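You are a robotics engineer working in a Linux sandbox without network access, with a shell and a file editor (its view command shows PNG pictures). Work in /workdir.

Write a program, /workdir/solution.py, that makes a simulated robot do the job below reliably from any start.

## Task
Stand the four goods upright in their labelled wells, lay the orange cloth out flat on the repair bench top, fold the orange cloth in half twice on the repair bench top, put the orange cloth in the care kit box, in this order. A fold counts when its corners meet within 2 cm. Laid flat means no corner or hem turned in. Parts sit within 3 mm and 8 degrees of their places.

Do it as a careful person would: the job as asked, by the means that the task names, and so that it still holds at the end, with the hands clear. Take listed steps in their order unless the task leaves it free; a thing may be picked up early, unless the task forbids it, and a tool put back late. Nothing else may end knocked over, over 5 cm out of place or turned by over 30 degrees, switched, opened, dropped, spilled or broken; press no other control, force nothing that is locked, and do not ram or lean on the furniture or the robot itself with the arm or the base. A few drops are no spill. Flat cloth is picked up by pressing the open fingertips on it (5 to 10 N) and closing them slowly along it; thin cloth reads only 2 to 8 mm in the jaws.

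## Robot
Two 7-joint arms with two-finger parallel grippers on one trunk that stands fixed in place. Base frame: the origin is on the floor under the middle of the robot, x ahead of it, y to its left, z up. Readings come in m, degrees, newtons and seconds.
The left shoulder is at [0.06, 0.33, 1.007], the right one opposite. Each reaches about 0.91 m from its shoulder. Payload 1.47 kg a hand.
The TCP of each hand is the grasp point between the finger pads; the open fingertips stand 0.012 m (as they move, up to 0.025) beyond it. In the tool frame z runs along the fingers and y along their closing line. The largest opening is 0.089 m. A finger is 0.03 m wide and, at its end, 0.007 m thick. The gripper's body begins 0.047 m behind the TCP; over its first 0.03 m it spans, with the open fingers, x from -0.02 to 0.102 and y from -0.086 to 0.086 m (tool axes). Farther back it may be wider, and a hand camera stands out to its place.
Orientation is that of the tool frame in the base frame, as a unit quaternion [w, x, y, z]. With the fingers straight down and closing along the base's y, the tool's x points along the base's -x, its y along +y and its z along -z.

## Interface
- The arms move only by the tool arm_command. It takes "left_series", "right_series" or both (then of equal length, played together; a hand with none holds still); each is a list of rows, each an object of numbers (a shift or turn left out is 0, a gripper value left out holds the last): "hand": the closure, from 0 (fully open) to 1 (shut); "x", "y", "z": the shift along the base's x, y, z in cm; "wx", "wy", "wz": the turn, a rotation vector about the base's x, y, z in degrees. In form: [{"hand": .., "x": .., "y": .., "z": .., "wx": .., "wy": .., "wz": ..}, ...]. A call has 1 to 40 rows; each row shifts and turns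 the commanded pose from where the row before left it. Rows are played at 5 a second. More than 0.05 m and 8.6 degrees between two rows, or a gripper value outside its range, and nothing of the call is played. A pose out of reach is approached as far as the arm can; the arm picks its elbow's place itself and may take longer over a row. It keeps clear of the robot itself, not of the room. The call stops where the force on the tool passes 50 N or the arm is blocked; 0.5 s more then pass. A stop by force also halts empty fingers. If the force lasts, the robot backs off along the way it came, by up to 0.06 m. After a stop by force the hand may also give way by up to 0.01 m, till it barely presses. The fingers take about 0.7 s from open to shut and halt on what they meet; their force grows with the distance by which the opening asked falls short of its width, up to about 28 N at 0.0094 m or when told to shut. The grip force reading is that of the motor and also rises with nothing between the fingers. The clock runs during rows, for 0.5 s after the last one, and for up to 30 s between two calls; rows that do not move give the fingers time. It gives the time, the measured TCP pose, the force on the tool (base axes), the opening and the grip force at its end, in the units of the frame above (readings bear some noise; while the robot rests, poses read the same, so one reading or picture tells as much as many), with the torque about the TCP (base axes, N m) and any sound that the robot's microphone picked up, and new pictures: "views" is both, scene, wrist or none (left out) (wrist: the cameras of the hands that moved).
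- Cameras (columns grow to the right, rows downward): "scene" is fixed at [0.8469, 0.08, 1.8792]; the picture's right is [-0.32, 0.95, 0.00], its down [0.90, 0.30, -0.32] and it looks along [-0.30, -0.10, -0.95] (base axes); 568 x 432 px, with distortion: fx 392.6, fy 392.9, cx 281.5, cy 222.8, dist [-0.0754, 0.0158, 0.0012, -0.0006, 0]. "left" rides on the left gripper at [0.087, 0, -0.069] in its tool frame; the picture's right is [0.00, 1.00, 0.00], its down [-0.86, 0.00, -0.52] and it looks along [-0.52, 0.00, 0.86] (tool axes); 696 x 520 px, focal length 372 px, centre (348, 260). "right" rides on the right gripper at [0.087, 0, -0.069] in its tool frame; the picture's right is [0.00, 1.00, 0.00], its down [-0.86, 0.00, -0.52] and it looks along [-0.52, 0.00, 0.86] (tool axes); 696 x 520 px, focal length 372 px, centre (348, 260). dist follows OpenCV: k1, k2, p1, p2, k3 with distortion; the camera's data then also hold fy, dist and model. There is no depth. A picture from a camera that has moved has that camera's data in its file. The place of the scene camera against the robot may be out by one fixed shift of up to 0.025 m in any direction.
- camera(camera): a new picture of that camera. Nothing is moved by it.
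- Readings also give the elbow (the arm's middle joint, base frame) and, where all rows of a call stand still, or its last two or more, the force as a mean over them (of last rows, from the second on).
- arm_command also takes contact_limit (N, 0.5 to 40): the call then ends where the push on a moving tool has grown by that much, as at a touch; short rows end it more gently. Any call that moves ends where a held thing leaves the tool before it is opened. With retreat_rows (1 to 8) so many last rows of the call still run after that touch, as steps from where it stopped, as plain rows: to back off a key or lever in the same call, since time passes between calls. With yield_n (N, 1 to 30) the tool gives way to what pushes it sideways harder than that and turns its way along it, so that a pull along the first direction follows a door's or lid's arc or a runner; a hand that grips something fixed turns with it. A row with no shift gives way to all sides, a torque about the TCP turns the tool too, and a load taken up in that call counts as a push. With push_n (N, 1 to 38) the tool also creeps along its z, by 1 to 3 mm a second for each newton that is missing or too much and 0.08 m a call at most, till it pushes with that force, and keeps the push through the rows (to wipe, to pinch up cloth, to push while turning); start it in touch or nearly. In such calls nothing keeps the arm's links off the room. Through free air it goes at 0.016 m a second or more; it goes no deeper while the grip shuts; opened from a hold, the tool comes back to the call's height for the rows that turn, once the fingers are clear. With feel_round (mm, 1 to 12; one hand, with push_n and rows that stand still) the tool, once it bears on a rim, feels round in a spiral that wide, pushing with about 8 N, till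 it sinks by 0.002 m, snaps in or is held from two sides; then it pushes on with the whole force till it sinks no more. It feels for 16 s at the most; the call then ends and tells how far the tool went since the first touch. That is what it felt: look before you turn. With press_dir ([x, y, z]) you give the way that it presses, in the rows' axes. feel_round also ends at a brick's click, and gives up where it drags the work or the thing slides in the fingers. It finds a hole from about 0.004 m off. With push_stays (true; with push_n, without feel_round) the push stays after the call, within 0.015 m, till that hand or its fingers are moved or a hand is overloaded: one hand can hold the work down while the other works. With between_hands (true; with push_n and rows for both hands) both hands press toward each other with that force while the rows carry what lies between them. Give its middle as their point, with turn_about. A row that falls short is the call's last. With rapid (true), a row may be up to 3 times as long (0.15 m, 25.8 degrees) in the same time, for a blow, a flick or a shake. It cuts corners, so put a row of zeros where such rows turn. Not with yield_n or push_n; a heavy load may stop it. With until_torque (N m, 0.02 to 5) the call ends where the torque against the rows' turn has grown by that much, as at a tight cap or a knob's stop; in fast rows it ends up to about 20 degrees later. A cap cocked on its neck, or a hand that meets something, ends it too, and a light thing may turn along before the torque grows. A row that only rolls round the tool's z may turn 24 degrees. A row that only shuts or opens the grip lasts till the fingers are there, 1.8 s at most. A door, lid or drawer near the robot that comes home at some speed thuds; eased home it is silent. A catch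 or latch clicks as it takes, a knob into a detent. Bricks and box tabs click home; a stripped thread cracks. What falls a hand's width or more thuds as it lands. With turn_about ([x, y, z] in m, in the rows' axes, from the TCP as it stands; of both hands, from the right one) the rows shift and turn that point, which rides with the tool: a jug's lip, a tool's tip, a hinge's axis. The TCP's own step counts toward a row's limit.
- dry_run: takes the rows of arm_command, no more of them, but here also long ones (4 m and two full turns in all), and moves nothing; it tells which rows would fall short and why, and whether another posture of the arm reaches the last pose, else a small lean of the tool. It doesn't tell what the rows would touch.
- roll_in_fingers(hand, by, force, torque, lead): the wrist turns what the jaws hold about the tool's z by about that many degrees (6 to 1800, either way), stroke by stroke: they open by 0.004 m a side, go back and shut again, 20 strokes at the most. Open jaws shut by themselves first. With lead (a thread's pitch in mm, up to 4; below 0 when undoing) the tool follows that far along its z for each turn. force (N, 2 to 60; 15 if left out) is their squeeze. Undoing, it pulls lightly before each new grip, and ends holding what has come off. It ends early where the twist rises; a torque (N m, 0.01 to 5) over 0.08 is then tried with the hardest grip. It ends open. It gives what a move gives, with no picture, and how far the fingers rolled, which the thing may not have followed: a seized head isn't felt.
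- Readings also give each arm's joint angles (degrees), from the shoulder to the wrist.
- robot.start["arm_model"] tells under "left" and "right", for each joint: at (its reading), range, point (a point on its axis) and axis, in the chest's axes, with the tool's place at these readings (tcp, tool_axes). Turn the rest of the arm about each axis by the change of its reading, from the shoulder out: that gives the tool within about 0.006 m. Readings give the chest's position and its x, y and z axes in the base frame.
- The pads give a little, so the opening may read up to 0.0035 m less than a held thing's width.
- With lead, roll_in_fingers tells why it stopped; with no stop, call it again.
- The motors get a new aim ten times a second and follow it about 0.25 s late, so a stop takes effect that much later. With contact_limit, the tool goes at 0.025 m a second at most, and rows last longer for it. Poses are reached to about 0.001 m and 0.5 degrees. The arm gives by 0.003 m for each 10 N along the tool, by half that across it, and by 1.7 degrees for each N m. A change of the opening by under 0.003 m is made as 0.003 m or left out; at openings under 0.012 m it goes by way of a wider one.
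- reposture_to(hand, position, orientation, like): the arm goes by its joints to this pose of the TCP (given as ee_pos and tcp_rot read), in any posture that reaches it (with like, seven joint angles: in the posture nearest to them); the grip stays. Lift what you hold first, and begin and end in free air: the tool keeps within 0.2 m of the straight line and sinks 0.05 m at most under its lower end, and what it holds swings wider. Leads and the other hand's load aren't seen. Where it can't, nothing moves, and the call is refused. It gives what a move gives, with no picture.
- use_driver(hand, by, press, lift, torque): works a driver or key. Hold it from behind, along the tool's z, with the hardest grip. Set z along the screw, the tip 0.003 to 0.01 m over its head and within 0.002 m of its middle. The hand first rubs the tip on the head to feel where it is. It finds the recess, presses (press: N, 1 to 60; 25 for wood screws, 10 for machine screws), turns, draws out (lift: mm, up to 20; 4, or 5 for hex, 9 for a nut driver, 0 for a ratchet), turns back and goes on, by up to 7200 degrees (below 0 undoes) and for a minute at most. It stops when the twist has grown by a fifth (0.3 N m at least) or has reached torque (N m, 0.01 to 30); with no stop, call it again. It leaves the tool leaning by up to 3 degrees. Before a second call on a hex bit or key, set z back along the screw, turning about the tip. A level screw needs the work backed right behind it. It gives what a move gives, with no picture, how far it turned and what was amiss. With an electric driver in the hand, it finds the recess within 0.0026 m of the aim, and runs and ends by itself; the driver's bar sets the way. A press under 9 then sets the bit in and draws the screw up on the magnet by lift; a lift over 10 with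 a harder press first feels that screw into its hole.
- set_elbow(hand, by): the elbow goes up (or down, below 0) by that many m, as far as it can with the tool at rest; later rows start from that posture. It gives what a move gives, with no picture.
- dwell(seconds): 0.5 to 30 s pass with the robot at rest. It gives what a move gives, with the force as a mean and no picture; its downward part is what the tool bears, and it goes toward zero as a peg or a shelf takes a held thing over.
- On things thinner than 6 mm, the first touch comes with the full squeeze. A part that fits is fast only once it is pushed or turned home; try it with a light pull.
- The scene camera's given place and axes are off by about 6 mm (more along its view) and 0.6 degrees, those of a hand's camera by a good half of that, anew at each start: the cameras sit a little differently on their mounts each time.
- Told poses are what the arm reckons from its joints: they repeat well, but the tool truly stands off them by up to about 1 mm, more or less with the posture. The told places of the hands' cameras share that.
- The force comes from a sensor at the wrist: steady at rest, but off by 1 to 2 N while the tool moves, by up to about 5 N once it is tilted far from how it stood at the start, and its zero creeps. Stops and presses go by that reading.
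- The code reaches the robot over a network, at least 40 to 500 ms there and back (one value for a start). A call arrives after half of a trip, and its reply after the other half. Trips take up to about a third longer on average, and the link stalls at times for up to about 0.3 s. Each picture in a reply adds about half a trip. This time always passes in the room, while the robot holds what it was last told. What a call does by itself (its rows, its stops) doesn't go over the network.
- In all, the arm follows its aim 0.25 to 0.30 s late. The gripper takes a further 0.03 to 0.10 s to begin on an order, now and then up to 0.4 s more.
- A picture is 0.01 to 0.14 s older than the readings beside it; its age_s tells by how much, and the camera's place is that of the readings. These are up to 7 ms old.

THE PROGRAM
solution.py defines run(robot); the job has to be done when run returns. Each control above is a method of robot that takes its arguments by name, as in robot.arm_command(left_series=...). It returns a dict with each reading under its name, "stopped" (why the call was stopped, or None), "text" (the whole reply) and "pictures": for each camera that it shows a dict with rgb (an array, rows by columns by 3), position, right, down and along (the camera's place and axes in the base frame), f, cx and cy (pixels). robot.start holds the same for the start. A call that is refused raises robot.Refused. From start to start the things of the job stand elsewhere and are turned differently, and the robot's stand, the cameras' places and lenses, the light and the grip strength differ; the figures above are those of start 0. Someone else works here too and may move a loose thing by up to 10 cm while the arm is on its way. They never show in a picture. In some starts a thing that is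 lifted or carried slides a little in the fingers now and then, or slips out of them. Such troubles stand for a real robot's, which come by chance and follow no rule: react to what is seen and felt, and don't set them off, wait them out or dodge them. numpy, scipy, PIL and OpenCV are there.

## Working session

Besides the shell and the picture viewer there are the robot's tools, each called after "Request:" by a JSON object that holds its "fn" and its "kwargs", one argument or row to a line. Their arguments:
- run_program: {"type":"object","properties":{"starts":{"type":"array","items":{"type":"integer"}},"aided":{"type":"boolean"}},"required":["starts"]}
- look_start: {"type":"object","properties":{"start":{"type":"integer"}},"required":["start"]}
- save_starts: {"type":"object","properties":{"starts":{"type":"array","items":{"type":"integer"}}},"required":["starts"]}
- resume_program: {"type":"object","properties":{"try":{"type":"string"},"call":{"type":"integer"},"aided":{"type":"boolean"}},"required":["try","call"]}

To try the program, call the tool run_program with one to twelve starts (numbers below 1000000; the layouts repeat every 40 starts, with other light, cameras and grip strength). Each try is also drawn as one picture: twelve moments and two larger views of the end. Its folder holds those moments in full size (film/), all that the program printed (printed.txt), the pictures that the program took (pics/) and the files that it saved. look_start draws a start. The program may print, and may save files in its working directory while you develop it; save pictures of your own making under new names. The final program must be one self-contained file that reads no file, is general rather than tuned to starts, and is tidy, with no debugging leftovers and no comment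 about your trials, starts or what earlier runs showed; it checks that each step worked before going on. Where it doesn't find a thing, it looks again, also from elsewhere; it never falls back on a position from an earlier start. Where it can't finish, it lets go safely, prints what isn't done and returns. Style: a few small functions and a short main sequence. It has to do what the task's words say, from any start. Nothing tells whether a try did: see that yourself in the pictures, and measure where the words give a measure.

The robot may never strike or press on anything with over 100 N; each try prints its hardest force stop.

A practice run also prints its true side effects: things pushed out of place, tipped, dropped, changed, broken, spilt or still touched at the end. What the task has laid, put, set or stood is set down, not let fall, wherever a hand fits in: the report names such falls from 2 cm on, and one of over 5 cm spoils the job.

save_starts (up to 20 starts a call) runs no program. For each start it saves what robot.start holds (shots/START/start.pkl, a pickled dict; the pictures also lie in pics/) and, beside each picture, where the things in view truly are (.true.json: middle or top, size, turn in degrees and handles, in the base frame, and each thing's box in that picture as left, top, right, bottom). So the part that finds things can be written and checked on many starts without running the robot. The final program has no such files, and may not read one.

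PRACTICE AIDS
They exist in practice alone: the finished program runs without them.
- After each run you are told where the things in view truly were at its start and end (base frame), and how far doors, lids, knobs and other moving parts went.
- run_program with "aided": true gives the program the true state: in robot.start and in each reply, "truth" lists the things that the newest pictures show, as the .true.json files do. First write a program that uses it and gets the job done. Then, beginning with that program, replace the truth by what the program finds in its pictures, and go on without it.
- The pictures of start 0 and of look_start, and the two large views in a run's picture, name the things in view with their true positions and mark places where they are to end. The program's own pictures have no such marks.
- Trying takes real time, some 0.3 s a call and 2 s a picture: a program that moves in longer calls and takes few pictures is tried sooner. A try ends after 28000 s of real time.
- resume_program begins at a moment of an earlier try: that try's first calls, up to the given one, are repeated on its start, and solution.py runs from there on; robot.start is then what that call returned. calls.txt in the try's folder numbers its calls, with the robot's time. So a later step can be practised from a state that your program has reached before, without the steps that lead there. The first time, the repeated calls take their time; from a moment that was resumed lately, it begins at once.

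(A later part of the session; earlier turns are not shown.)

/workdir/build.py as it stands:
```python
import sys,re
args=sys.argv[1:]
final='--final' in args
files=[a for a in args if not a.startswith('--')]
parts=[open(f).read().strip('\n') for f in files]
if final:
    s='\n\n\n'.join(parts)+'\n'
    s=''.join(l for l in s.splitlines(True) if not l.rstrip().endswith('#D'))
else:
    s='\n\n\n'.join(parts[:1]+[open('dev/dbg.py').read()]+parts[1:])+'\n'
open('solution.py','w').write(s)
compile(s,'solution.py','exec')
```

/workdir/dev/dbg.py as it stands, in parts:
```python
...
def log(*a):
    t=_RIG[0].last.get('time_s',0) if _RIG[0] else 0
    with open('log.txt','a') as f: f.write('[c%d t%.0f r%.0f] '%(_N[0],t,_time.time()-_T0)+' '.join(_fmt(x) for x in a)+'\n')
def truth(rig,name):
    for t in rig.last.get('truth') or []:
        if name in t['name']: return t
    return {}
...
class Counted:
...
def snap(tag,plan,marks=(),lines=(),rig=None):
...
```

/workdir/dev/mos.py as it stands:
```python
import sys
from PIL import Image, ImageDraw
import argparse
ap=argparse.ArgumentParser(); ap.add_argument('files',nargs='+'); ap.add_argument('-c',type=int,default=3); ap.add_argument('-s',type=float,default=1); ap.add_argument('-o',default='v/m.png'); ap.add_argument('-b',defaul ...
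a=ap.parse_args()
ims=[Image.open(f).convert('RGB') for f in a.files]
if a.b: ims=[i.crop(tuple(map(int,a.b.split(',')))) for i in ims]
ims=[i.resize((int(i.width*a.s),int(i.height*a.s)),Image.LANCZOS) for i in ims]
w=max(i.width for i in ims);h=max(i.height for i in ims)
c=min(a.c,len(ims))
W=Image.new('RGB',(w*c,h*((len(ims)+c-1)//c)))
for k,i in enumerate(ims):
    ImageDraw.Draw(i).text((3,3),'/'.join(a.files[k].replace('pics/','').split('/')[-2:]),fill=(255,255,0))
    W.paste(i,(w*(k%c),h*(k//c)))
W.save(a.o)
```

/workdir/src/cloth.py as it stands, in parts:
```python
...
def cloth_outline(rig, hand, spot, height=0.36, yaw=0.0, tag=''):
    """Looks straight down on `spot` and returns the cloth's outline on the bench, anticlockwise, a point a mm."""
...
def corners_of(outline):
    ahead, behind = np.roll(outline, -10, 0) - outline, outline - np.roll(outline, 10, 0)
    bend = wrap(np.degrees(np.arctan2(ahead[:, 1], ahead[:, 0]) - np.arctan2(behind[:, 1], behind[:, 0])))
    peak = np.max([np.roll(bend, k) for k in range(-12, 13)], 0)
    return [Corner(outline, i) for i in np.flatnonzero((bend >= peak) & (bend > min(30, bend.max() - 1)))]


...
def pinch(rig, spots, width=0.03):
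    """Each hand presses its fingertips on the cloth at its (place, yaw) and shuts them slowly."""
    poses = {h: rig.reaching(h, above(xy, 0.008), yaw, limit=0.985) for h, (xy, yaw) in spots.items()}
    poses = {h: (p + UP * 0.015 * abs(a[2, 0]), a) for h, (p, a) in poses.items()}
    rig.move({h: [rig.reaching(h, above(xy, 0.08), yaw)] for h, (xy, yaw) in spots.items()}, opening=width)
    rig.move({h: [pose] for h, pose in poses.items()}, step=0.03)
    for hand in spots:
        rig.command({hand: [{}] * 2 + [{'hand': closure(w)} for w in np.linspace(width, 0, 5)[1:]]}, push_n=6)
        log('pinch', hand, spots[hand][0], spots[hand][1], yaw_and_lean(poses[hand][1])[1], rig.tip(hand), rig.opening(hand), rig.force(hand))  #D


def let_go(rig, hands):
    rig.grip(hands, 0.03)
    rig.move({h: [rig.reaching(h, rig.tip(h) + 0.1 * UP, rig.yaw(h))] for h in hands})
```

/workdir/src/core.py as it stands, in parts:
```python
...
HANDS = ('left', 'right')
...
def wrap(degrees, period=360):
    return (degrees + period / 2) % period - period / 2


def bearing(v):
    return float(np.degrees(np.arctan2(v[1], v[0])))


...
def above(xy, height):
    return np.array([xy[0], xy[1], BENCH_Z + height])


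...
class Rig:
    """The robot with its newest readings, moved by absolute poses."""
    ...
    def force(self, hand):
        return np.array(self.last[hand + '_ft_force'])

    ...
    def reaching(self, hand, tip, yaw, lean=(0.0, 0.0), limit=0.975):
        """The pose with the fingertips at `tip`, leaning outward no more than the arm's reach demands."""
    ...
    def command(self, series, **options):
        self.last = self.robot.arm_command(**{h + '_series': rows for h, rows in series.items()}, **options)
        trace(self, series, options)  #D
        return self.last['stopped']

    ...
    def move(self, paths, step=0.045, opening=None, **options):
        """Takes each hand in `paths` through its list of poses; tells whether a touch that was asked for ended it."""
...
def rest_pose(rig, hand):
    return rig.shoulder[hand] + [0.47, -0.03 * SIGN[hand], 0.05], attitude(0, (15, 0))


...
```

Request:
{"fn": "run_program", "kwargs": {
  "starts": [24,27,30,15,7,9],
  "aided": true
}}

```text
start 24: the program crashed; ended at 106 s after 41 calls; force stops 0; side effects: ck cloth is still touched; picture: runs/007_start24/film.png
truly, at the start (base frame, m): screen spray middle [0.501, -0.44, 0.808], turned 171.0 degrees; green tube of cotton buds middle [0.708, -0.299, 0.801], turned -116.0 degrees; red dust brush middle [0.583, -0.383, 0.815], turned -91.0 degrees; yellow felt squeegee middle [0.582, -0.451, 0.802], turned -91.0 degrees; orange cloth middle [0.596, -0.066, 0.782], its own corners [[0.554, -0.089, 0.761], [0.62, -0.149, 0.761], [0.562, -0.089, 0.782], [0.613, 0.066, 0.761]], 20% lying open; repair bench top top [0.825, 0.21, 0.76], turned -90.0 degrees; care kit box top [0.615, 0.23, 0.764], turned -90.0 degrees; goods stand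 middle [0.583, -0.365, 0.771], turned -91.0 degrees
truly, at the end (base frame, m): screen spray middle [0.501, -0.44, 0.808], turned 171.0 degrees; green tube of cotton buds middle [0.708, -0.299, 0.801], turned -116.0 degrees; red dust brush middle [0.583, -0.383, 0.815], turned -91.0 degrees; yellow felt squeegee middle [0.582, -0.451, 0.802], turned -91.0 degrees; orange cloth middle [0.735, -0.17, 0.833], its own corners [[0.711, -0.219, 0.908], [0.736, -0.126, 0.777], [0.739, -0.043, 0.761], [0.694, -0.259, 0.789]], 19% lying open; repair bench top top [0.825, 0.21, 0.76], turned -90.0 degrees; care kit box top [0.615, 0.23, 0.764], turned -90.0 degrees; care kit box middle [0.65, 0.23, 0.773], turned -90.0 degrees; phone main board middle [0.84, 0.21, 0.761], turned -78.0 degrees; goods stand middle [0.583, -0.365, 0.771], turned -91.0 degrees; roll of masking tape middle [0.975, 0.205, 0.772], turned -90.0 degrees; opened phone middle [0.988, -0.121, 0.768], turned -78.0 degrees; screen cleaning sponge middle [0.9, 0.34, 0.77]; tweezers leg middle [1.016, -0.258, 0.767], turned to -0.0 degrees (shut 0.0, open 5.0); steel tweezers middle [1.026, -0.261, 0.767], turned -50.0 degrees; clear screen guard middle [1.021, -0.065, 0.763], turned -89.0 degrees
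truly, parts that move: holder clamp knob turns from 0 (shut) to 5400 (open) degrees: 0 at the start, 0 to 0 on the way, 0 at the end; tweezers leg turns from 0 (shut) to 5 (open) degrees: -0 at the start, -0 to -0 on the way, -0 at the end
Traceback (most recent call last):
  File "solution.py", line 411, in run
    rig.move({h: a[h] + b[h] + c[h] for h in HANDS}, step=0.025)
    ~~~~~~~~^^^^^^^^^^^^^^^^^^^^^^^^^^^^^^^^^^^^^^^^^^^^^^^^^^^^
  File "solution.py", line 197, in move
    raise Trouble(stopped)
<run_path>.Trouble: stopped in row 8 (left hand): the held thing left the tool; the commanded pose is now the measured one

start 27: the program ran to its end; ended at 137 s after 46 calls; force stops 0; side effects: none; picture: runs/007_start27/film.png
truly, at the start (base frame, m): screen spray middle [0.723, -0.297, 0.808], turned 1.0 degrees; green tube of cotton buds middle [0.76, -0.417, 0.801], turned 76.0 degrees; red dust brush middle [0.564, -0.344, 0.815], turned -92.0 degrees; yellow felt squeegee middle [0.561, -0.412, 0.802], turned -92.0 degrees; orange cloth middle [0.586, 0.008, 0.787], its own corners [[0.541, -0.011, 0.761], [0.627, -0.05, 0.761], [0.585, -0.044, 0.838], [0.583, 0.127, 0.761]], 20% lying open; repair bench top top [0.825, 0.26, 0.76], turned -90.0 degrees; care kit box top [0.615, 0.28, 0.764], turned -90.0 degrees; bagged phone case middle [0.587, -0.823, 0.903], turned 160.0 degrees; bagged phone case middle [0.625, -0.823, 0.903], turned 160.0 degrees; care kit box middle [0.65, 0.28, 0.773], turned -90.0 degrees; bagged phone case middle [0.663, -0.823, 0.903], turned 160.0 degrees; bagged phone case middle [0.701, -0.823, 0.903], turned 160.0 degrees
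truly, at the end (base frame, m): screen spray middle [0.723, -0.297, 0.808], turned 1.0 degrees; green tube of cotton buds middle [0.76, -0.417, 0.801], turned 76.0 degrees; red dust brush middle [0.564, -0.344, 0.815], turned -92.0 degrees; yellow felt squeegee middle [0.561, -0.412, 0.802], turned -92.0 degrees; orange cloth middle [0.55, 0.002, 0.769], its own corners [[0.642, 0.007, 0.762], [0.515, -0.108, 0.766], [0.685, -0.021, 0.761], [0.502, 0.137, 0.761]], 41% lying open; repair bench top top [0.825, 0.26, 0.76], turned -90.0 degrees; care kit box top [0.615, 0.28, 0.764], turned -90.0 degrees; care kit box middle [0.65, 0.28, 0.773], turned -90.0 degrees; phone main board middle [0.84, 0.26, 0.761], turned -78.0 degrees; job card middle [0.795, 0.5, 0.76], turned -90.0 degrees
truly, parts that move: holder jaw slides from 0 (shut) to 45 (open) mm: 0 at the start, 0 to 0 on the way, 0 at the end; heating plate knob turns from 0 (shut) to 120 (open) degrees: 0 at the start, 0 to 0 on the way, 0 at the end; tweezers leg turns from 0 (shut) to 5 (open) degrees: -0 at the start, -0 to -0 on the way, -0 at the end

start 30: the program crashed; ended at 29 s after 8 calls; force stops 0; side effects: none; picture: runs/007_start30/film.png
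truly, at the start (base frame, m): screen spray middle [0.488, -0.336, 0.808], turned 72.0 degrees; green tube of cotton buds middle [0.724, -0.275, 0.801], turned 149.0 degrees; red dust brush middle [0.571, -0.335, 0.815], turned -88.0 degrees; yellow felt squeegee middle [0.574, -0.403, 0.802], turned -88.0 degrees; orange cloth middle [0.619, 0.033, 0.78], its own corners [[0.584, 0.0, 0.761], [0.682, -0.07, 0.761], [0.623, -0.052, 0.782], [0.604, 0.17, 0.761]], 27% lying open; repair bench top top [0.825, 0.26, 0.76], turned -90.0 degrees; care kit box top [0.615, 0.28, 0.764], turned -90.0 degrees; bagged phone case middle [0.587, -0.823, 0.903], turned 160.0 degrees; care kit box middle [0.65, 0.28, 0.773], turned -90.0 degrees; bagged phone case middle [0.625, -0.823, 0.903], turned 160.0 degrees; bagged phone case middle [0.663, -0.823, 0.903], turned 160.0 degrees
truly, at the end (base frame, m): screen spray middle [0.488, -0.336, 0.808], turned 72.0 degrees; green tube of cotton buds middle [0.724, -0.275, 0.801], turned 149.0 degrees; red dust brush middle [0.571, -0.335, 0.815], turned -88.0 degrees; yellow felt squeegee middle [0.574, -0.403, 0.802], turned -88.0 degrees; orange cloth middle [0.621, 0.03, 0.776], its own corners [[0.582, 0.003, 0.761], [0.694, -0.079, 0.761], [0.621, -0.056, 0.764], [0.603, 0.171, 0.761]], 28% lying open; repair bench top top [0.825, 0.26, 0.76], turned -90.0 degrees; care kit box top [0.615, 0.28, 0.764], turned -90.0 degrees; goods stand middle [0.57, -0.317, 0.771], turned -88.0 degrees; care kit box middle [0.65, 0.28, 0.773], turned -90.0 degrees; opened phone middle [0.988, -0.071, 0.768], turned -78.0 degrees; clear screen guard middle [1.021, -0.015, 0.763], turned -89.0 degrees; screen guard liner middle [1.023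, -0.015, 0.763], turned -89.0 degrees; phone main board middle [0.84, 0.26, 0.761], turned -78.0 degrees; tweezers leg middle [1.016, -0.208, 0.767], turned to -0.0 degrees (shut 0.0, open 5.0); steel tweezers middle [1.026, -0.211, 0.767], turned -50.0 degrees; phone card tray middle [1.092, -0.075, 0.764], turned -80.0 degrees
truly, parts that move: tweezers leg turns from 0 (shut) to 5 (open) degrees: -0 at the start, -0 to -0 on the way, -0 at the end
Traceback (most recent call last):
  File "solution.py", line 375, in run
    a = trail(rig, 'right', yc, -90)
  File "solution.py", line 353, in trail
    rig.move({hand: [rig.reaching(hand, rig.tip(hand) + 0.15 * UP, rig.yaw(hand)), top], o: [rest_pose(rig, o)] * 2}, step=0.04)
    ~~~~~~~~^^^^^^^^^^^^^^^^^^^^^^^^^^^^^^^^^^^^^^^^^^^^^^^^^^^^^^^^^^^^^^^^^^^^^^^^^^^^^^^^^^^^^^^^^^^^^^^^^^^^^^^^^^^^^^^^^^^^
  File "solution.py", line 197, in move
    raise Trouble(stopped)
<run_path>.Trouble: stopped in row 4 (right hand): the held thing left the tool; the commanded pose is now the measured one

start 15: the program crashed; ended at 32 s after 12 calls; force stops 0; side effects: ck cloth is still touched; picture: runs/007_start15/film.png
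truly, at the start (base frame, m): screen spray middle [0.692, -0.261, 0.808], turned 20.0 degrees; green tube of cotton buds middle [0.506, -0.354, 0.801], turned -122.0 degrees; red dust brush middle [0.57, -0.383, 0.815], turned -90.0 degrees; yellow felt squeegee middle [0.57, -0.451, 0.802], turned -90.0 degrees; orange cloth middle [0.648, -0.056, 0.783], its own corners [[0.604, -0.063, 0.761], [0.667, -0.157, 0.761], [0.609, -0.116, 0.764], [0.666, 0.042, 0.761]], 21% lying open; repair bench top top [0.825, 0.21, 0.76], turned -90.0 degrees; care kit box top [0.615, 0.23, 0.764], turned -90.0 degrees; bagged phone case middle [0.587, -0.873, 0.903], turned 160.0 degrees; bagged phone case middle [0.625, -0.873, 0.903], turned 160.0 degrees
truly, at the end (base frame, m): screen spray middle [0.692, -0.261, 0.808], turned 20.0 degrees; green tube of cotton buds middle [0.506, -0.354, 0.801], turned -122.0 degrees; red dust brush middle [0.57, -0.383, 0.815], turned -90.0 degrees; yellow felt squeegee middle [0.57, -0.451, 0.802], turned -90.0 degrees; orange cloth middle [0.652, -0.246, 0.841], its own corners [[0.661, -0.162, 0.766], [0.643, -0.187, 0.761], [0.585, -0.248, 0.787], [0.639, -0.196, 0.922]], 14% lying open; repair bench top top [0.825, 0.21, 0.76], turned -90.0 degrees; care kit box top [0.615, 0.23, 0.764], turned -90.0 degrees; goods stand middle [0.57, -0.365, 0.771], turned -90.0 degrees; care kit box middle [0.65, 0.23, 0.773], turned -90.0 degrees; phone main board middle [0.84, 0.21, 0.761], turned -78.0 degrees; opened phone middle [0.988, -0.121, 0.768], turned -78.0 degrees
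Traceback (most recent call last):
  File "solution.py", line 375, in run
    a = trail(rig, 'right', yc, -90)
  File "solution.py", line 359, in trail
    far = np.linalg.norm(c[c[:,1]*s < yc*s+0.1] - rig.tip(hand)[:2], axis=1).max()
ValueError: zero-size array to reduction operation maximum which has no identity

start 7: the program crashed; ended at 69 s after 25 calls; force stops 1, the hardest at 52 N; side effects: none; picture: runs/007_start7/film.png
truly, at the start (base frame, m): screen spray middle [0.528, -0.335, 0.808], turned -120.0 degrees; green tube of cotton buds middle [0.62, -0.259, 0.807], turned -134.0 degrees; red dust brush middle [0.673, -0.319, 0.815], turned -72.0 degrees; yellow felt squeegee middle [0.694, -0.384, 0.802], turned -72.0 degrees; orange cloth middle [0.563, -0.033, 0.786], its own corners [[0.515, -0.036, 0.761], [0.566, -0.123, 0.761], [0.5, -0.105, 0.782], [0.601, 0.07, 0.761]], 19% lying open; repair bench top top [0.825, 0.26, 0.76], turned -90.0 degrees; care kit box top [0.615, 0.28, 0.764], turned -90.0 degrees; bagged phone case middle [0.587, -0.823, 0.903], turned 160.0 degrees; bagged phone case middle [0.625, -0.823, 0.903], turned 160.0 degrees; care kit box middle [0.65, 0.28, 0.773], turned -90.0 degrees; bagged phone case middle [0.663, -0.823, 0.903], turned 160.0 degrees; bagged phone case middle [0.701, -0.823, 0.903], turned 160.0 degrees
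truly, at the end (base frame, m): screen spray middle [0.528, -0.335, 0.808], turned -120.0 degrees; green tube of cotton buds middle [0.648, -0.235, 0.788], turned -75.0 degrees; red dust brush middle [0.673, -0.319, 0.815], turned -72.0 degrees; yellow felt squeegee middle [0.694, -0.384, 0.802], turned -72.0 degrees; orange cloth middle [0.62, -0.174, 0.773], its own corners [[0.561, -0.089, 0.761], [0.615, -0.068, 0.761], [0.51, -0.147, 0.761], [0.671, -0.158, 0.769]], 29% lying open; repair bench top top [0.825, 0.26, 0.76], turned -90.0 degrees; care kit box top [0.615, 0.28, 0.764], turned -90.0 degrees; goods stand middle [0.667, -0.302, 0.771], turned -72.0 degrees; care kit box middle [0.65, 0.28, 0.773], turned -90.0 degrees; phone main board middle [0.84, 0.26, 0.761], turned -78.0 degrees; opened phone middle [0.988, -0.071, 0.768], turned -78.0 degrees; screen cleaning sponge middle [0.9, 0.39, 0.77]; job card middle [0.795, 0.5, 0.76], turned -90.0 degrees; roll of masking tape middle [0.975, 0.255, 0.772], turned -90.0 degrees; holder jaw middle [0.991, -0.443, 0.775], slid to 0.0 (shut 0.0, open 0.045); circuit board holder middle [1.001, -0.443, 0.769], turned -90.0 degrees
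truly, parts that move: holder jaw slides from 0 (shut) to 45 (open) mm: 0 at the start, 0 to 0 on the way, 0 at the end
Traceback (most recent call last):
  File "solution.py", line 388, in run
    pinch(rig, {'right': (P, -30)})
    ~~~~~^^^^^^^^^^^^^^^^^^^^^^^^^^
  File "solution.py", line 337, in pinch
    rig.move({h: [pose] for h, pose in poses.items()}, step=0.03)
    ~~~~~~~~^^^^^^^^^^^^^^^^^^^^^^^^^^^^^^^^^^^^^^^^^^^^^^^^^^^^^
  File "solution.py", line 197, in move
    raise Trouble(stopped)
<run_path>.Trouble: stopped in row 5 (right hand): the force on the tool passed its limit at 52 N (the readings are from after the stop); the commanded pose is now the measured one

start 9: the program crashed; ended at 32 s after 11 calls; force stops 0; side effects: none; picture: runs/007_start9/film.png
truly, at the start (base frame, m): screen spray middle [0.483, -0.268, 0.808], turned 173.0 degrees; green tube of cotton buds middle [0.692, -0.263, 0.801], turned 115.0 degrees; red dust brush middle [0.573, -0.313, 0.815], turned -94.0 degrees; yellow felt squeegee middle [0.568, -0.381, 0.802], turned -94.0 degrees; orange cloth middle [0.57, 0.018, 0.783], its own corners [[0.513, 0.008, 0.761], [0.555, -0.096, 0.761], [0.508, -0.031, 0.78], [0.626, 0.09, 0.761]], 20% lying open; repair bench top top [0.825, 0.26, 0.76], turned -90.0 degrees; care kit box top [0.615, 0.28, 0.764], turned -90.0 degrees; bagged phone case middle [0.587, -0.823, 0.903], turned 160.0 degrees; bagged phone case middle [0.625, -0.823, 0.903], turned 160.0 degrees; care kit box middle [0.65, 0.28, 0.773], turned -90.0 degrees; bagged phone case middle [0.663, -0.823, 0.903], turned 160.0 degrees; bagged phone case middle [0.701, -0.823, 0.903], turned 160.0 degrees
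truly, at the end (base frame, m): screen spray middle [0.483, -0.268, 0.808], turned 173.0 degrees; green tube of cotton buds middle [0.692, -0.263, 0.801], turned 115.0 degrees; red dust brush middle [0.573, -0.313, 0.815], turned -94.0 degrees; yellow felt squeegee middle [0.568, -0.381, 0.802], turned -94.0 degrees; orange cloth middle [0.655, -0.133, 0.773], its own corners [[0.565, -0.069, 0.786], [0.572, -0.224, 0.769], [0.625, -0.111, 0.763], [0.685, 0.007, 0.761]], 38% lying open; repair bench top top [0.825, 0.26, 0.76], turned -90.0 degrees; care kit box top [0.615, 0.28, 0.764], turned -90.0 degrees; goods stand middle [0.574, -0.295, 0.771], turned -94.0 degrees; care kit box middle [0.65, 0.28, 0.773], turned -90.0 degrees; phone main board middle [0.84, 0.26, 0.761], turned -78.0 degrees; holder clamp knob middle [0.914, -0.447, 0.767], turned to 0.0 degrees (shut 0.0, open 5400.0); opened phone middle [0.988, -0.071, 0.768], turned -78.0 degrees
truly, parts that move: holder clamp knob turns from 0 (shut) to 5400 (open) degrees: 0 at the start, 0 to 0 on the way, 0 at the end
Traceback (most recent call last):
  File "solution.py", line 375, in run
    a = trail(rig, 'right', yc, -90)
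  File "solution.py", line 357, in trail
    c = cloth_outline(rig, o, np.array([x, yc - s * 0.1]), 0.27)
  File "solution.py", line 280, in cloth_outline
    rig.move({hand: [rig.reaching(hand, above(spot - 0.02 * heading(yaw), height), yaw, 28 * heading(yaw))]}, opening=OPEN)
    ~~~~~~~~^^^^^^^^^^^^^^^^^^^^^^^^^^^^^^^^^^^^^^^^^^^^^^^^^^^^^^^^^^^^^^^^^^^^^^^^^^^^^^^^^^^^^^^^^^^^^^^^^^^^^^^^^^^^^^^
  File "solution.py", line 197, in move
    raise Trouble(stopped)
<run_path>.Trouble: stopped in row 7 (right hand): the held thing left the tool; the commanded pose is now the measured one
```

```bash
cd /workdir; for s in 24 27 30 15 7 9; do echo == $s; grep -v "corner\| true " runs/007_start$s/log.txt | cut -c1-210; done; python3 dev/mos.py runs/007_start{24,27,7,15,30,9}/o_*.png -c 6 -s 0.5
```

```text
== 24
[c7 t18 r42] pinch right [0.6068, 0.0486] 0 [0.0, 0.0] [0.6081, 0.0496, 0.761] 0.0020 [-0.7, -0.5, 6.5]
[c9 t22 r68] hang [0.6182, 0.076, 1.2052] [[0.571, 0.104, 0.938], [0.636, 0.1, 0.83], [0.646, 0.036, 0.965], [0.621, 0.086, 1.202]]
[c15 t43 r160] pinch left [0.6299, -0.0384] 80.9184 [0.0, 0.0] [0.6314, -0.04, 0.7611] 0.0080 [0.6, -0.3, 6.0]
[c20 t53 r212] hang [0.6184, -0.1813, 1.2054] [[0.532, -0.225, 0.972], [0.611, -0.184, 1.184], [0.625, -0.158, 0.98], [0.597, -0.186, 0.868]]
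[c26 t74 r292] pinch right [0.6636, -0.0181] -30 [0.0, 0.0] [0.6646, -0.0184, 0.7611] 0.0024 [0.8, 0.9, 4.7]
[c28 t79 r311] hang2 [-0.2, 0.0, 0.0] [0.1, 0.3, -0.5] [[0.497, -0.037, 0.845], [0.519, 0.069, 1.039], [0.517, -0.089, 0.903], [0.51, -0.197, 1.026]]
[c37 t97 r379] pinch right [0.626, -0.0486] -60 [0.0, 0.0] [0.6267, -0.0481, 0.7611] 0.0020 [-0.7, -0.4, 5.3]
[c40 t103 r419] hang3 [0.0, -21.5, -0.9] [-0.2, 21.5, 0.1] [[0.828, -0.189, 1.036], [0.809, 0.033, 1.05], [0.82, 0.01, 0.847], [0.821, -0.234, 0.919]]
[c41 t106 r432] STOP stopped in row 8 (left hand): the held thing left the tool; the commanded pose is now the measured o
== 27
[c7 t24 r67] pinch right [0.5941, 0.1065] 0 [0.0, 0.0] [0.5949, 0.1068, 0.7615] 0.0000 [0.2, -0.4, 5.8]
[c9 t29 r83] hang [0.6189, 0.1258, 1.2053] [[0.541, -0.011, 0.761], [0.628, -0.05, 0.761], [0.587, -0.032, 0.838], [0.572, 0.134, 0.763]]
[c15 t50 r156] pinch left [0.5801, 0.1121] 57.1118 [0.0, 0.0] [0.5822, 0.1107, 0.762] 0.0076 [-0.1, -0.1, 6.1]
[c20 t62 r229] hang [0.6184, -0.132, 1.205] [[0.622, -0.12, 1.003], [0.574, -0.155, 0.906], [0.642, -0.168, 0.979], [0.61, -0.126, 1.193]]
[c24 t72 r270] NOTE right hand out of reach, approached as far as the arm can row 8 (row 8: the arm would meet the other arm; short by 0.004 m and 1.0 degrees)
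[c25 t73 r274] NOTE right hand out of reach, approached as far as the arm can row 1 (row 1: the arm would meet the other arm; short by 0.006 m and 0.0 degrees)
[c26 t76 r286] pinch right [0.5784, 0.1279] -30 [0.0, 0.0] [0.5804, 0.1152, 0.8339] 0.0000 [0.7, 0.0, 1.0]
[c28 t82 r307] hang2 [0.3, 0.1, -0.2] [0.1, 0.1, 0.0] [[0.508, 0.159, 0.868], [0.515, 0.073, 0.768], [0.551, 0.136, 0.837], [0.517, 0.137, 1.055]]
[c37 t112 r424] pinch right [0.5268, 0.089] -60 [0.0, 0.0] [0.5285, 0.0899, 0.7625] 0.0080 [0.8, -0.2, 5.9]
[c40 t121 r471] hang3 [0.2, -1.9, -0.8] [0.0, -0.1, -0.4] [[0.799, -0.006, 0.898], [0.821, -0.119, 1.048], [0.84, 0.004, 0.875], [0.808, 0.127, 1.059]]
== 30
[c7 t27 r84] pinch right [0.6638, -0.0533] 0 [0.0, 0.0] [0.6658, -0.0531, 0.7617] 0.0080 [-0.1, -0.2, 5.6]
[c8 t28 r92] STOP stopped in row 4 (right hand): the held thing left the tool; the commanded pose is now the measured 
== 15
[c7 t19 r46] pinch right [0.6266, 0.0427] 0 [0.0, 0.0] [0.6285, 0.0428, 0.7612] 0.0024 [-0.6, -0.2, 6.2]
[c9 t24 r77] hang [0.6182, 0.0755, 1.2049] [[0.691, 0.071, 0.971], [0.606, 0.039, 0.92], [0.646, 0.108, 1.032], [0.638, 0.138, 1.19]]
== 7
[c7 t22 r69] pinch right [0.5877, 0.0609] 0 [0.0, 0.0] [0.589, 0.0614, 0.7623] 0.0059 [-0.5, -0.6, 5.8]
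[c9 t26 r97] hang [0.6178, 0.1259, 1.206] [[0.603, 0.177, 0.945], [0.643, 0.093, 0.887], [0.526, 0.143, 1.026], [0.634, 0.158, 1.201]]
[c15 t49 r210] pinch left [0.6303, -0.0903] 54.5714 [0.0, 0.0] [0.6307, -0.0905, 0.7604] 0.0000 [-0.3, -0.3, 6.0]
[c16 t50 r218] NOTE right hand out of reach, approached as far as the arm can row 3 (row 3: the arm would meet the other arm; short by 0.031 m and 0.0 degrees)
[c20 t59 r246] hang [0.6177, -0.1339, 1.2054] [[0.561, -0.09, 0.761], [0.615, -0.068, 0.761], [0.511, -0.147, 0.761], [0.671, -0.158, 0.769]]
[c25 t69 r262] STOP stopped in row 5 (right hand): the force on the tool passed its limit at 52 N (the readings are from
== 9
[c7 t21 r62] pinch right [0.5516, -0.076] 0 [0.0, 0.0] [0.5525, -0.0749, 0.7617] 0.0007 [-0.7, -0.9, 5.2]
[c9 t26 r87] hang [0.6182, 0.1259, 1.2057] [[0.594, 0.158, 0.931], [0.629, 0.113, 1.195], [0.628, 0.099, 0.973], [0.672, 0.148, 0.833]]
[c11 t32 r118] STOP stopped in row 7 (right hand): the held thing left the tool; the commanded pose is now the measured 
```

View /workdir/v/m.png

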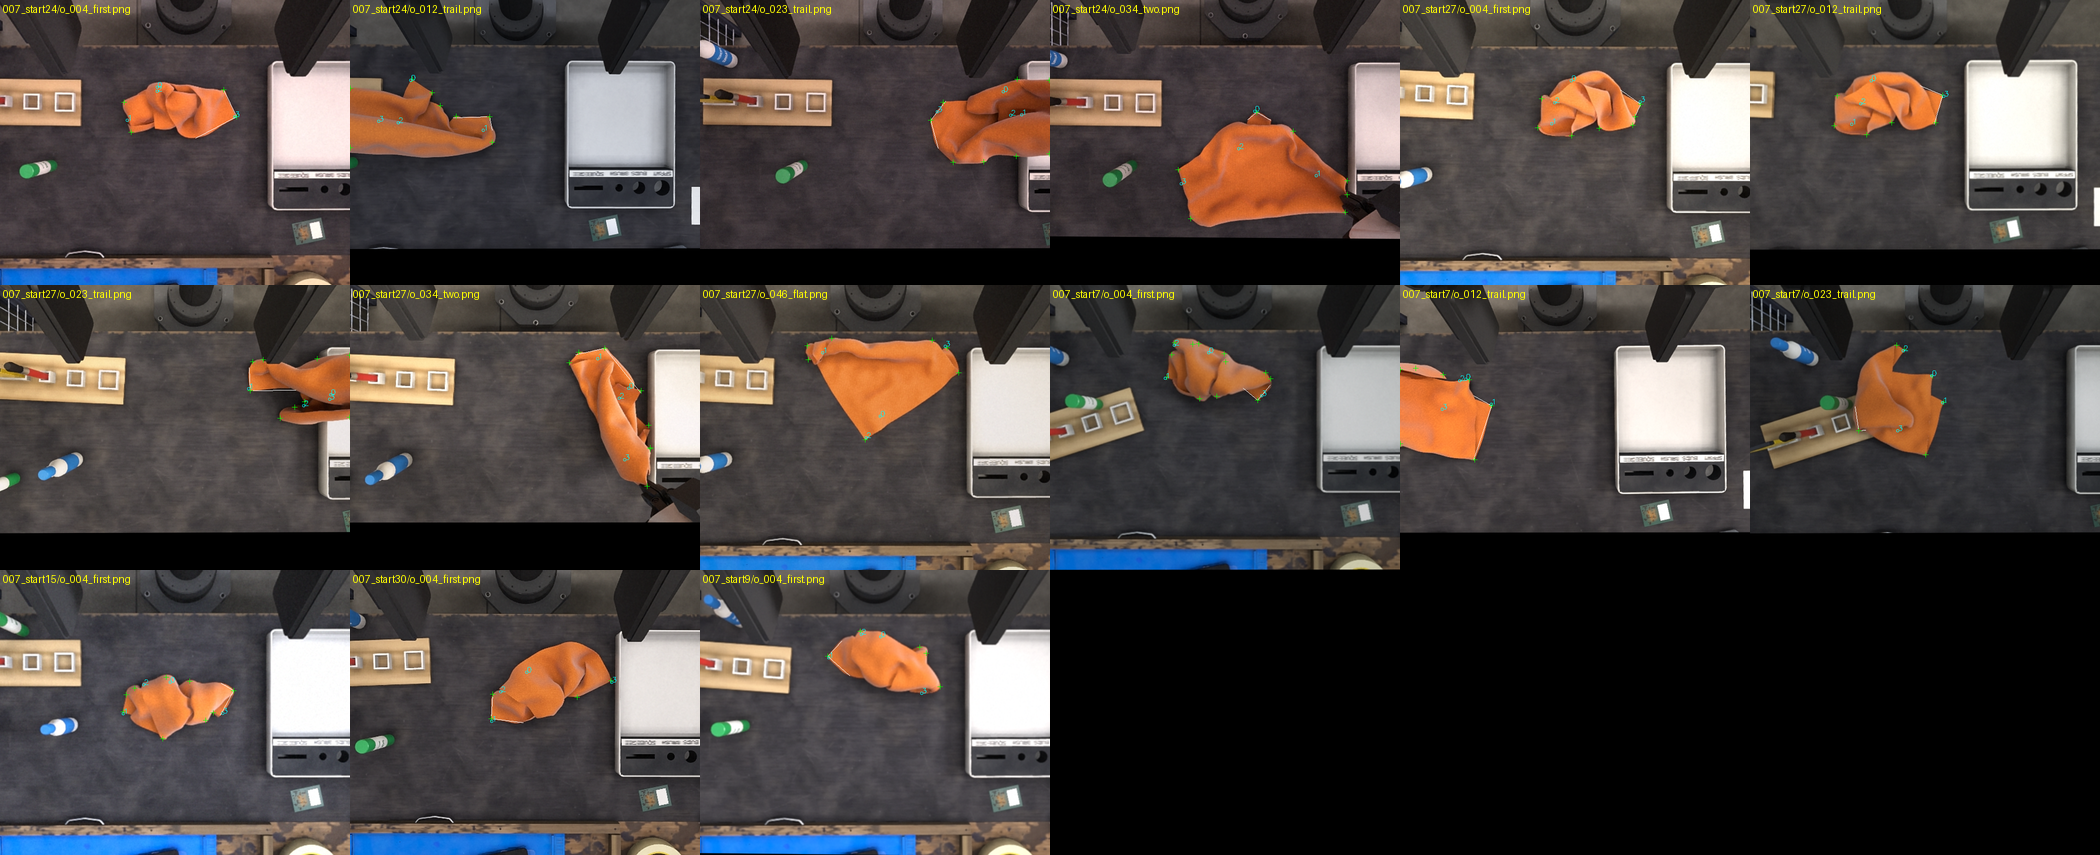

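```bash
cd /workdir && head -5 runs/007_start27/trace.txt | cut -c1-150; head -5 runs/007_start24/trace.txt | cut -c1-150; cat > dev/t2.py <<'E'
def run(robot):
    rig = Rig(Counted(robot))
    yc = 0.01
    C = np.array(truth(rig,'cloth')['own_corners'])[:,:2]
    pinch(rig, {'left': (C[0] + [-0.025,0.003], 45), 'right': (C[1] + [-0.005,0.022], -45)}, 0.04)
    yl, yr = -90, -90
    yl, yr = -70, -80
    def both(x, h, w, yl, yr): return {'left': [rig.reaching('left', above((x, yc + w), h), yl)], 'right': [rig.reaching('right', above((x, yc - w), h), yr)]}
    rig.move(both(0.66, 0.33, 0.12, yl, yr), step=0.03)
    for w in (0.12,0.13,0.135,0.14,0.145):
        rig.move(both(0.66, 0.33, w, yl, yr), step=0.03)
        rig.command({'left': [{}] * 2, 'right': [{}] * 2})
        log('hang3', w, rig.force('left'), rig.force('right'), truth(rig,'cloth').get('own_corners'))
        if (rig.force('right')-rig.force('left'))[1]>3: break
    w-=0.003
    rig.move(both(0.80, 0.31, w, yl, yr), step=0.02, views='both')
    a, b, c = both(0.6, 0.08, w, yl, yr), both(0.54, 0.03, w, yl, yr), both(0.52, 0.006, w, yl, yr)
    rig.move({h: a[h] + b[h] + c[h] for h in HANDS}, step=0.025, views='both')
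    let_go(rig, HANDS)
    rig.move({'left': [rest_pose(rig, 'left')]})
    c = cloth_outline(rig, 'right', np.array([0.64, yc]))
    snap('flat', rig.plan, [k.point for k in corners_of(c)], [], rig)
E
sed -i "s/\[{}\] \* 2 + \[{'hand': closure(w)} for w in np.linspace(width, 0, 5)\[1:\]\]}, push_n=6/[{}] * 3 + [{'hand': closure(w)} for w in np.linspace(width, 0, 6)[1:]]}, push_n=7/" src/cloth.py
python3 build.py src/core.py src/cloth.py dev/t2.py
```

```text
c3 t10.8 n10 {} r [0.6077, -0.0036, 1.1419] o0.0888 F[0.1, 0.1, 0.1] q[16, 15, 24, 78, -25, 66, 44] [[0.541, -0.011, 0.761], [0.627, -0.05, 0.761], [0
c5 t14.3 n9 {} r [0.5942, 0.1065, 0.8657] o0.0296 F[0.4, -0.1, 1.2] q[27, 54, 23, 55, -19, 73, 47] [[0.541, -0.011, 0.761], [0.627, -0.05, 0.761], [0.
c6 t16.3 n5 {} r [0.5944, 0.1064, 0.7926] o0.0296 F[0.7, -0.2, 0.7] q[27, 58, 21, 59, -20, 65, 47] [[0.541, -0.011, 0.761], [0.627, -0.05, 0.761], [0.
c7 t24.1 n6 {'push_n': 6} r [0.5948, 0.1066, 0.7865] o0.0 F[0.2, -0.4, 5.8] q[27, 58, 21, 60, -20, 63, 47] [[0.541, -0.011, 0.761], [0.628, -0.05, 0.7
c8 t28.0 n14 {} r [0.6077, 0.1166, 1.2256] o0.0 F[0.0, 0.4, 0.0] q[25, 27, 24, 53, -14, 65, 44] l [0.53, 0.3009, 1.0568] o0.0888 F[0.6, -1.4, -0.4] q[
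c3 t9.6 n9 {} r [0.6084, -0.0525, 1.1428] o0.0888 F[0.0, -0.1, -0.2] q[14, 9, 19, 86, -20, 61, 38] [[0.554, -0.089, 0.761], [0.62, -0.149, 0.761], [0.
c5 t12.2 n9 {} r [0.6067, 0.0477, 0.8652] o0.0296 F[-0.1, 0.0, 0.2] q[22, 45, 19, 69, -15, 66, 42] [[0.554, -0.089, 0.761], [0.62, -0.149, 0.761], [0.
c6 t13.7 n5 {} r [0.6069, 0.0487, 0.7926] o0.0296 F[-0.2, 0.5, 0.2] q[23, 51, 17, 72, -16, 59, 42] [[0.554, -0.089, 0.761], [0.62, -0.149, 0.761], [0.
c7 t17.7 n6 {'push_n': 6} r [0.608, 0.0495, 0.786] o0.002 F[-0.7, -0.5, 6.5] q[23, 52, 17, 71, -16, 58, 43] [[0.554, -0.089, 0.761], [0.62, -0.149, 0.
c8 t21.3 n14 {} r [0.6079, 0.0681, 1.2272] o0.002 F[0.0, 0.3, -0.6] q[23, 24, 20, 54, -10, 71, 40] l [0.5301, 0.2997, 1.0568] o0.0888 F[0.0, 0.1, -0.2
```

Request:
{"fn": "resume_program", "kwargs": {
  "try": "006_start10",
  "call": 25,
  "aided": true
}}

```text
start 10: the program ran to its end; ended at 95 s after 14 calls; force stops 0; side effects: none; picture: runs/008_start10/film.png
truly, at the start (base frame, m): screen spray middle [0.505, -0.316, 0.808], turned 73.0 degrees; green tube of cotton buds middle [0.501, -0.43, 0.801], turned -67.0 degrees; red dust brush middle [0.642, -0.309, 0.815], turned -61.0 degrees; yellow felt squeegee middle [0.675, -0.369, 0.802], turned -61.0 degrees; orange cloth middle [0.613, 0.015, 0.777], its own corners [[0.577, -0.013, 0.761], [0.651, -0.088, 0.761], [0.57, -0.046, 0.769], [0.63, 0.166, 0.762]], 27% lying open; repair bench top top [0.825, 0.26, 0.76], turned -90.0 degrees; care kit box top [0.615, 0.28, 0.764], turned -90.0 degrees; bagged phone case middle [0.587, -0.823, 0.903], turned 160.0 degrees; bagged phone case middle [0.625, -0.823, 0.903], turned 160.0 degrees; bagged phone case middle [0.663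, -0.823, 0.903], turned 160.0 degrees
truly, at the end (base frame, m): screen spray middle [0.505, -0.316, 0.808], turned 73.0 degrees; green tube of cotton buds middle [0.501, -0.43, 0.801], turned -67.0 degrees; red dust brush middle [0.642, -0.309, 0.815], turned -61.0 degrees; yellow felt squeegee middle [0.675, -0.369, 0.802], turned -61.0 degrees; orange cloth middle [0.55, 0.035, 0.77], its own corners [[0.536, 0.132, 0.766], [0.498, -0.081, 0.764], [0.644, -0.067, 0.761], [0.699, 0.083, 0.761]], 47% lying open; repair bench top top [0.825, 0.26, 0.76], turned -90.0 degrees; care kit box top [0.606, 0.288, 0.764], turned -93.0 degrees; care kit box middle [0.642, 0.286, 0.773], turned -93.0 degrees; phone main board middle [0.84, 0.26, 0.761], turned -78.0 degrees; job card middle [0.795, 0.5, 0.76], turned -90.0 degrees
truly, parts that move: tweezers leg turns from 0 (shut) to 5 (open) degrees: -0 at the start, -0 to -0 on the way, -0 at the end
```

```bash
cd /workdir; D=$(ls -d runs/008*); cut -c1-220 $D/log.txt; python3 dev/mos.py $(ls $D/pics/*.png | tail -7 | head -6) $D/o_*.png -c 4 -s 0.7
```

```text
[c3 t61 r160] pinch left [0.661, 0.033] 45 [0.0, 0.0] [0.662, 0.0321, 0.7609] 0.0021 [-0.6, 0.2, 5.6]
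[c4 t69 r186] pinch right [0.509, -0.114] -45 [0.0, 0.0] [0.5124, -0.1128, 0.7632] 0.0061 [0.8, -0.7, 11.0]
[c7 t76 r217] hang3 0.1200 [0.6, -12.5, -0.9] [-1.2, 12.1, 0.2] [[0.664, 0.112, 1.092], [0.658, -0.11, 1.104], [0.626, -0.096, 0.926], [0.619, 0.059, 0.851]]
[c14 t95 r300] flat true [[0.536, 0.132, 0.766], [0.498, -0.081, 0.764], [0.644, -0.067, 0.761], [0.699, 0.083, 0.761]] open 0.4700 top 0.7960
```

View /workdir/v/m.png

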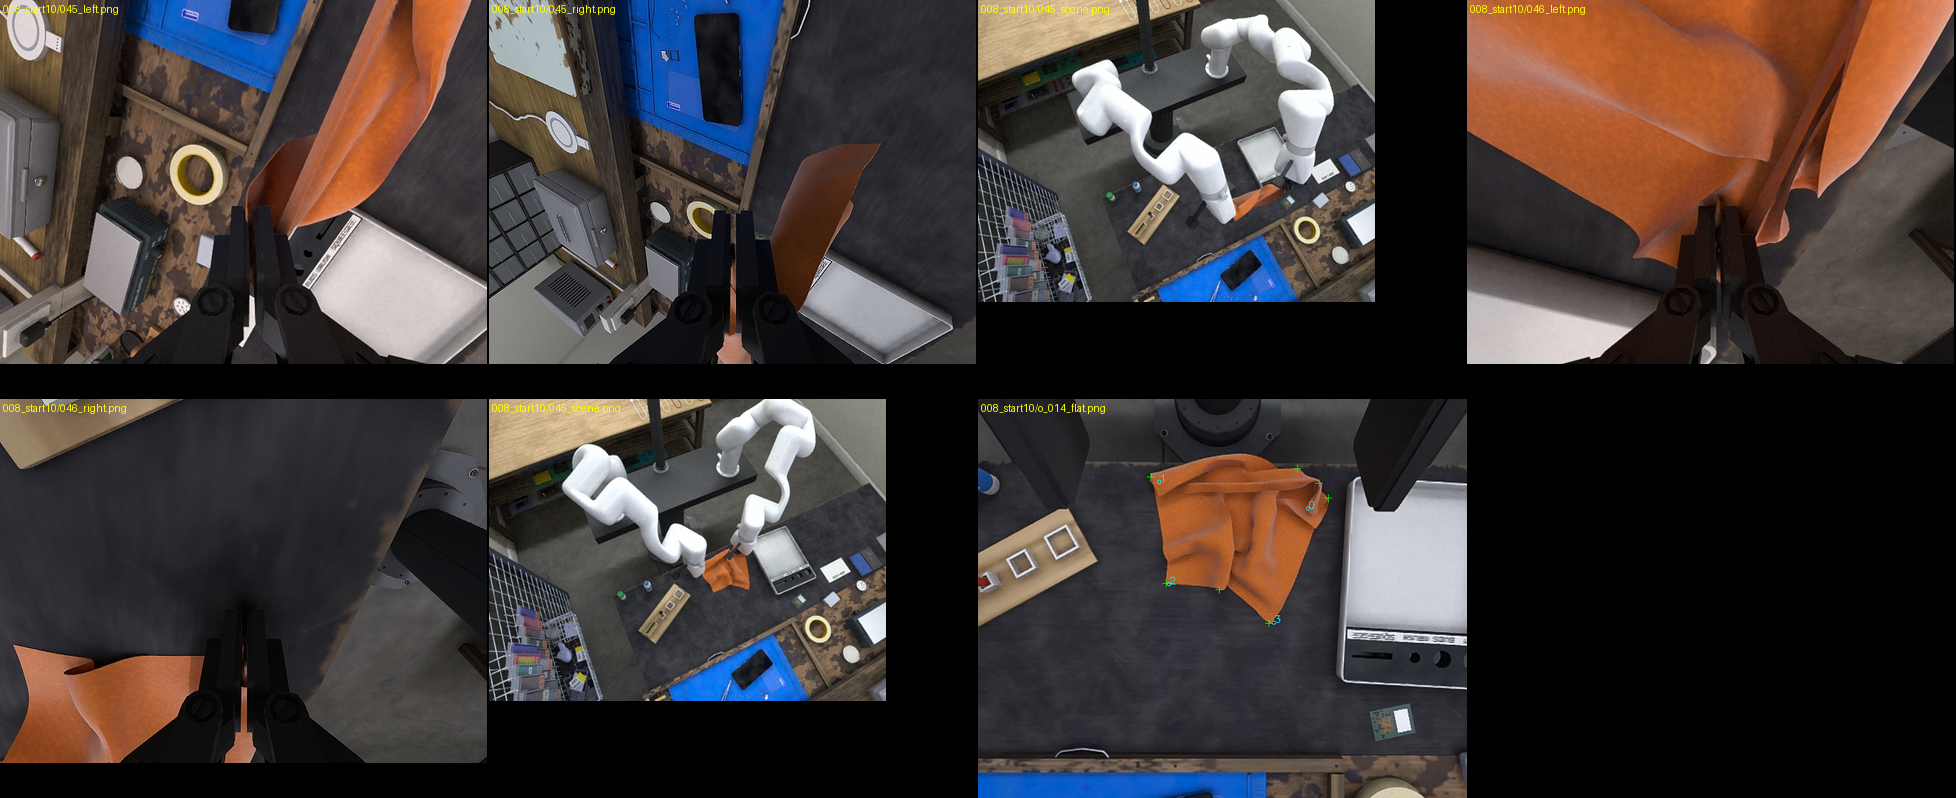

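```bash
cd /workdir && cat > dev/t2.py <<'E'
def run(robot):
    rig = Rig(Counted(robot))
    yc = 0.015
    c = cloth_outline(rig, 'right', np.array([0.64, yc]))
    cs = sorted(corners_of(c), key=lambda k: -k.score)
    for k in cs: log(k.point, k.angle, k.lengths, k.score)
    C = np.array(truth(rig,'cloth')['own_corners'])[:,:2]
    a = min(cs, key=lambda k: np.linalg.norm(k.point-C[3])); b = min(cs, key=lambda k: np.linalg.norm(k.point-C[2]))
    pinch(rig, {'left': (a.point + 0.022*a.inward, wrap(bearing(a.inward)+180)), 'right': (b.point + 0.022*b.inward, wrap(bearing(b.inward)+180))}, 0.04)
    yl, yr = 45, -45
    def both(x, h, w, yl, yr): return {'left': [rig.reaching('left', above((x, yc + w), h), yl)], 'right': [rig.reaching('right', above((x, yc - w), h), yr)]}
    rig.move(both(0.58, 0.34, 0.10, yl, yr), step=0.03)
    for w in (0.11,0.12,0.13,0.135,0.14,0.145,0.15):
        rig.move(both(0.58, 0.34, w, yl, yr), step=0.03)
        log('hang3', w, rig.force('left'), rig.force('right'), truth(rig,'cloth').get('own_corners'))
        if (rig.force('right')-rig.force('left'))[1]>2: break
    w-=0.003
    rig.move(both(0.49, 0.31, w, yl, yr), step=0.02, views='both')
    a, b, c = both(0.72, 0.08, w, yl, yr), both(0.775, 0.03, w, yl, yr), both(0.795, 0.008, w, yl, yr)
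    rig.move({h: a[h] + b[h] + c[h] for h in HANDS}, step=0.025, views='both')
    let_go(rig, HANDS)
    rig.move({'left': [rest_pose(rig, 'left')]})
    c = cloth_outline(rig, 'right', np.array([0.64, yc]))
    snap('flat', rig.plan, [k.point for k in corners_of(c)], [], rig)
E
python3 build.py src/core.py src/cloth.py dev/t2.py; tail -2 runs/008_start10/calls.txt
```

```text
38 95.1 s arm_command
39 95.2 s camera
```

Request:
{"fn": "resume_program", "kwargs": {
  "try": "008_start10",
  "call": 38,
  "aided": true
}}

```text
start 10: the program ran to its end; ended at 141 s after 21 calls; force stops 0; side effects: none; picture: runs/009_start10/film.png
truly, at the start (base frame, m): screen spray middle [0.505, -0.316, 0.808], turned 73.0 degrees; green tube of cotton buds middle [0.501, -0.43, 0.801], turned -67.0 degrees; red dust brush middle [0.642, -0.309, 0.815], turned -61.0 degrees; yellow felt squeegee middle [0.675, -0.369, 0.802], turned -61.0 degrees; orange cloth middle [0.613, 0.015, 0.777], its own corners [[0.577, -0.013, 0.761], [0.651, -0.088, 0.761], [0.57, -0.046, 0.769], [0.63, 0.166, 0.762]], 27% lying open; repair bench top top [0.825, 0.26, 0.76], turned -90.0 degrees; care kit box top [0.615, 0.28, 0.764], turned -90.0 degrees; bagged phone case middle [0.587, -0.823, 0.903], turned 160.0 degrees; bagged phone case middle [0.625, -0.823, 0.903], turned 160.0 degrees; bagged phone case middle [0.663, -0.823, 0.903], turned 160.0 degrees
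truly, at the end (base frame, m): screen spray middle [0.505, -0.316, 0.808], turned 73.0 degrees; green tube of cotton buds middle [0.501, -0.43, 0.801], turned -67.0 degrees; red dust brush middle [0.642, -0.309, 0.815], turned -61.0 degrees; yellow felt squeegee middle [0.675, -0.369, 0.802], turned -61.0 degrees; orange cloth middle [0.62, 0.124, 0.771], its own corners [[0.662, 0.154, 0.767], [0.445, 0.105, 0.733], [0.563, 0.123, 0.768], [0.778, 0.166, 0.761]], 43% lying open; repair bench top top [0.825, 0.26, 0.76], turned -90.0 degrees; care kit box top [0.601, 0.295, 0.764], turned -93.0 degrees; care kit box middle [0.636, 0.293, 0.773], turned -93.0 degrees; phone main board middle [0.84, 0.26, 0.761], turned -78.0 degrees; job card middle [0.795, 0.5, 0.76], turned -90.0 degrees
truly, parts that move: tweezers leg turns from 0 (shut) to 5 (open) degrees: -0 at the start, -0 to -0 on the way, -0 at the end
```

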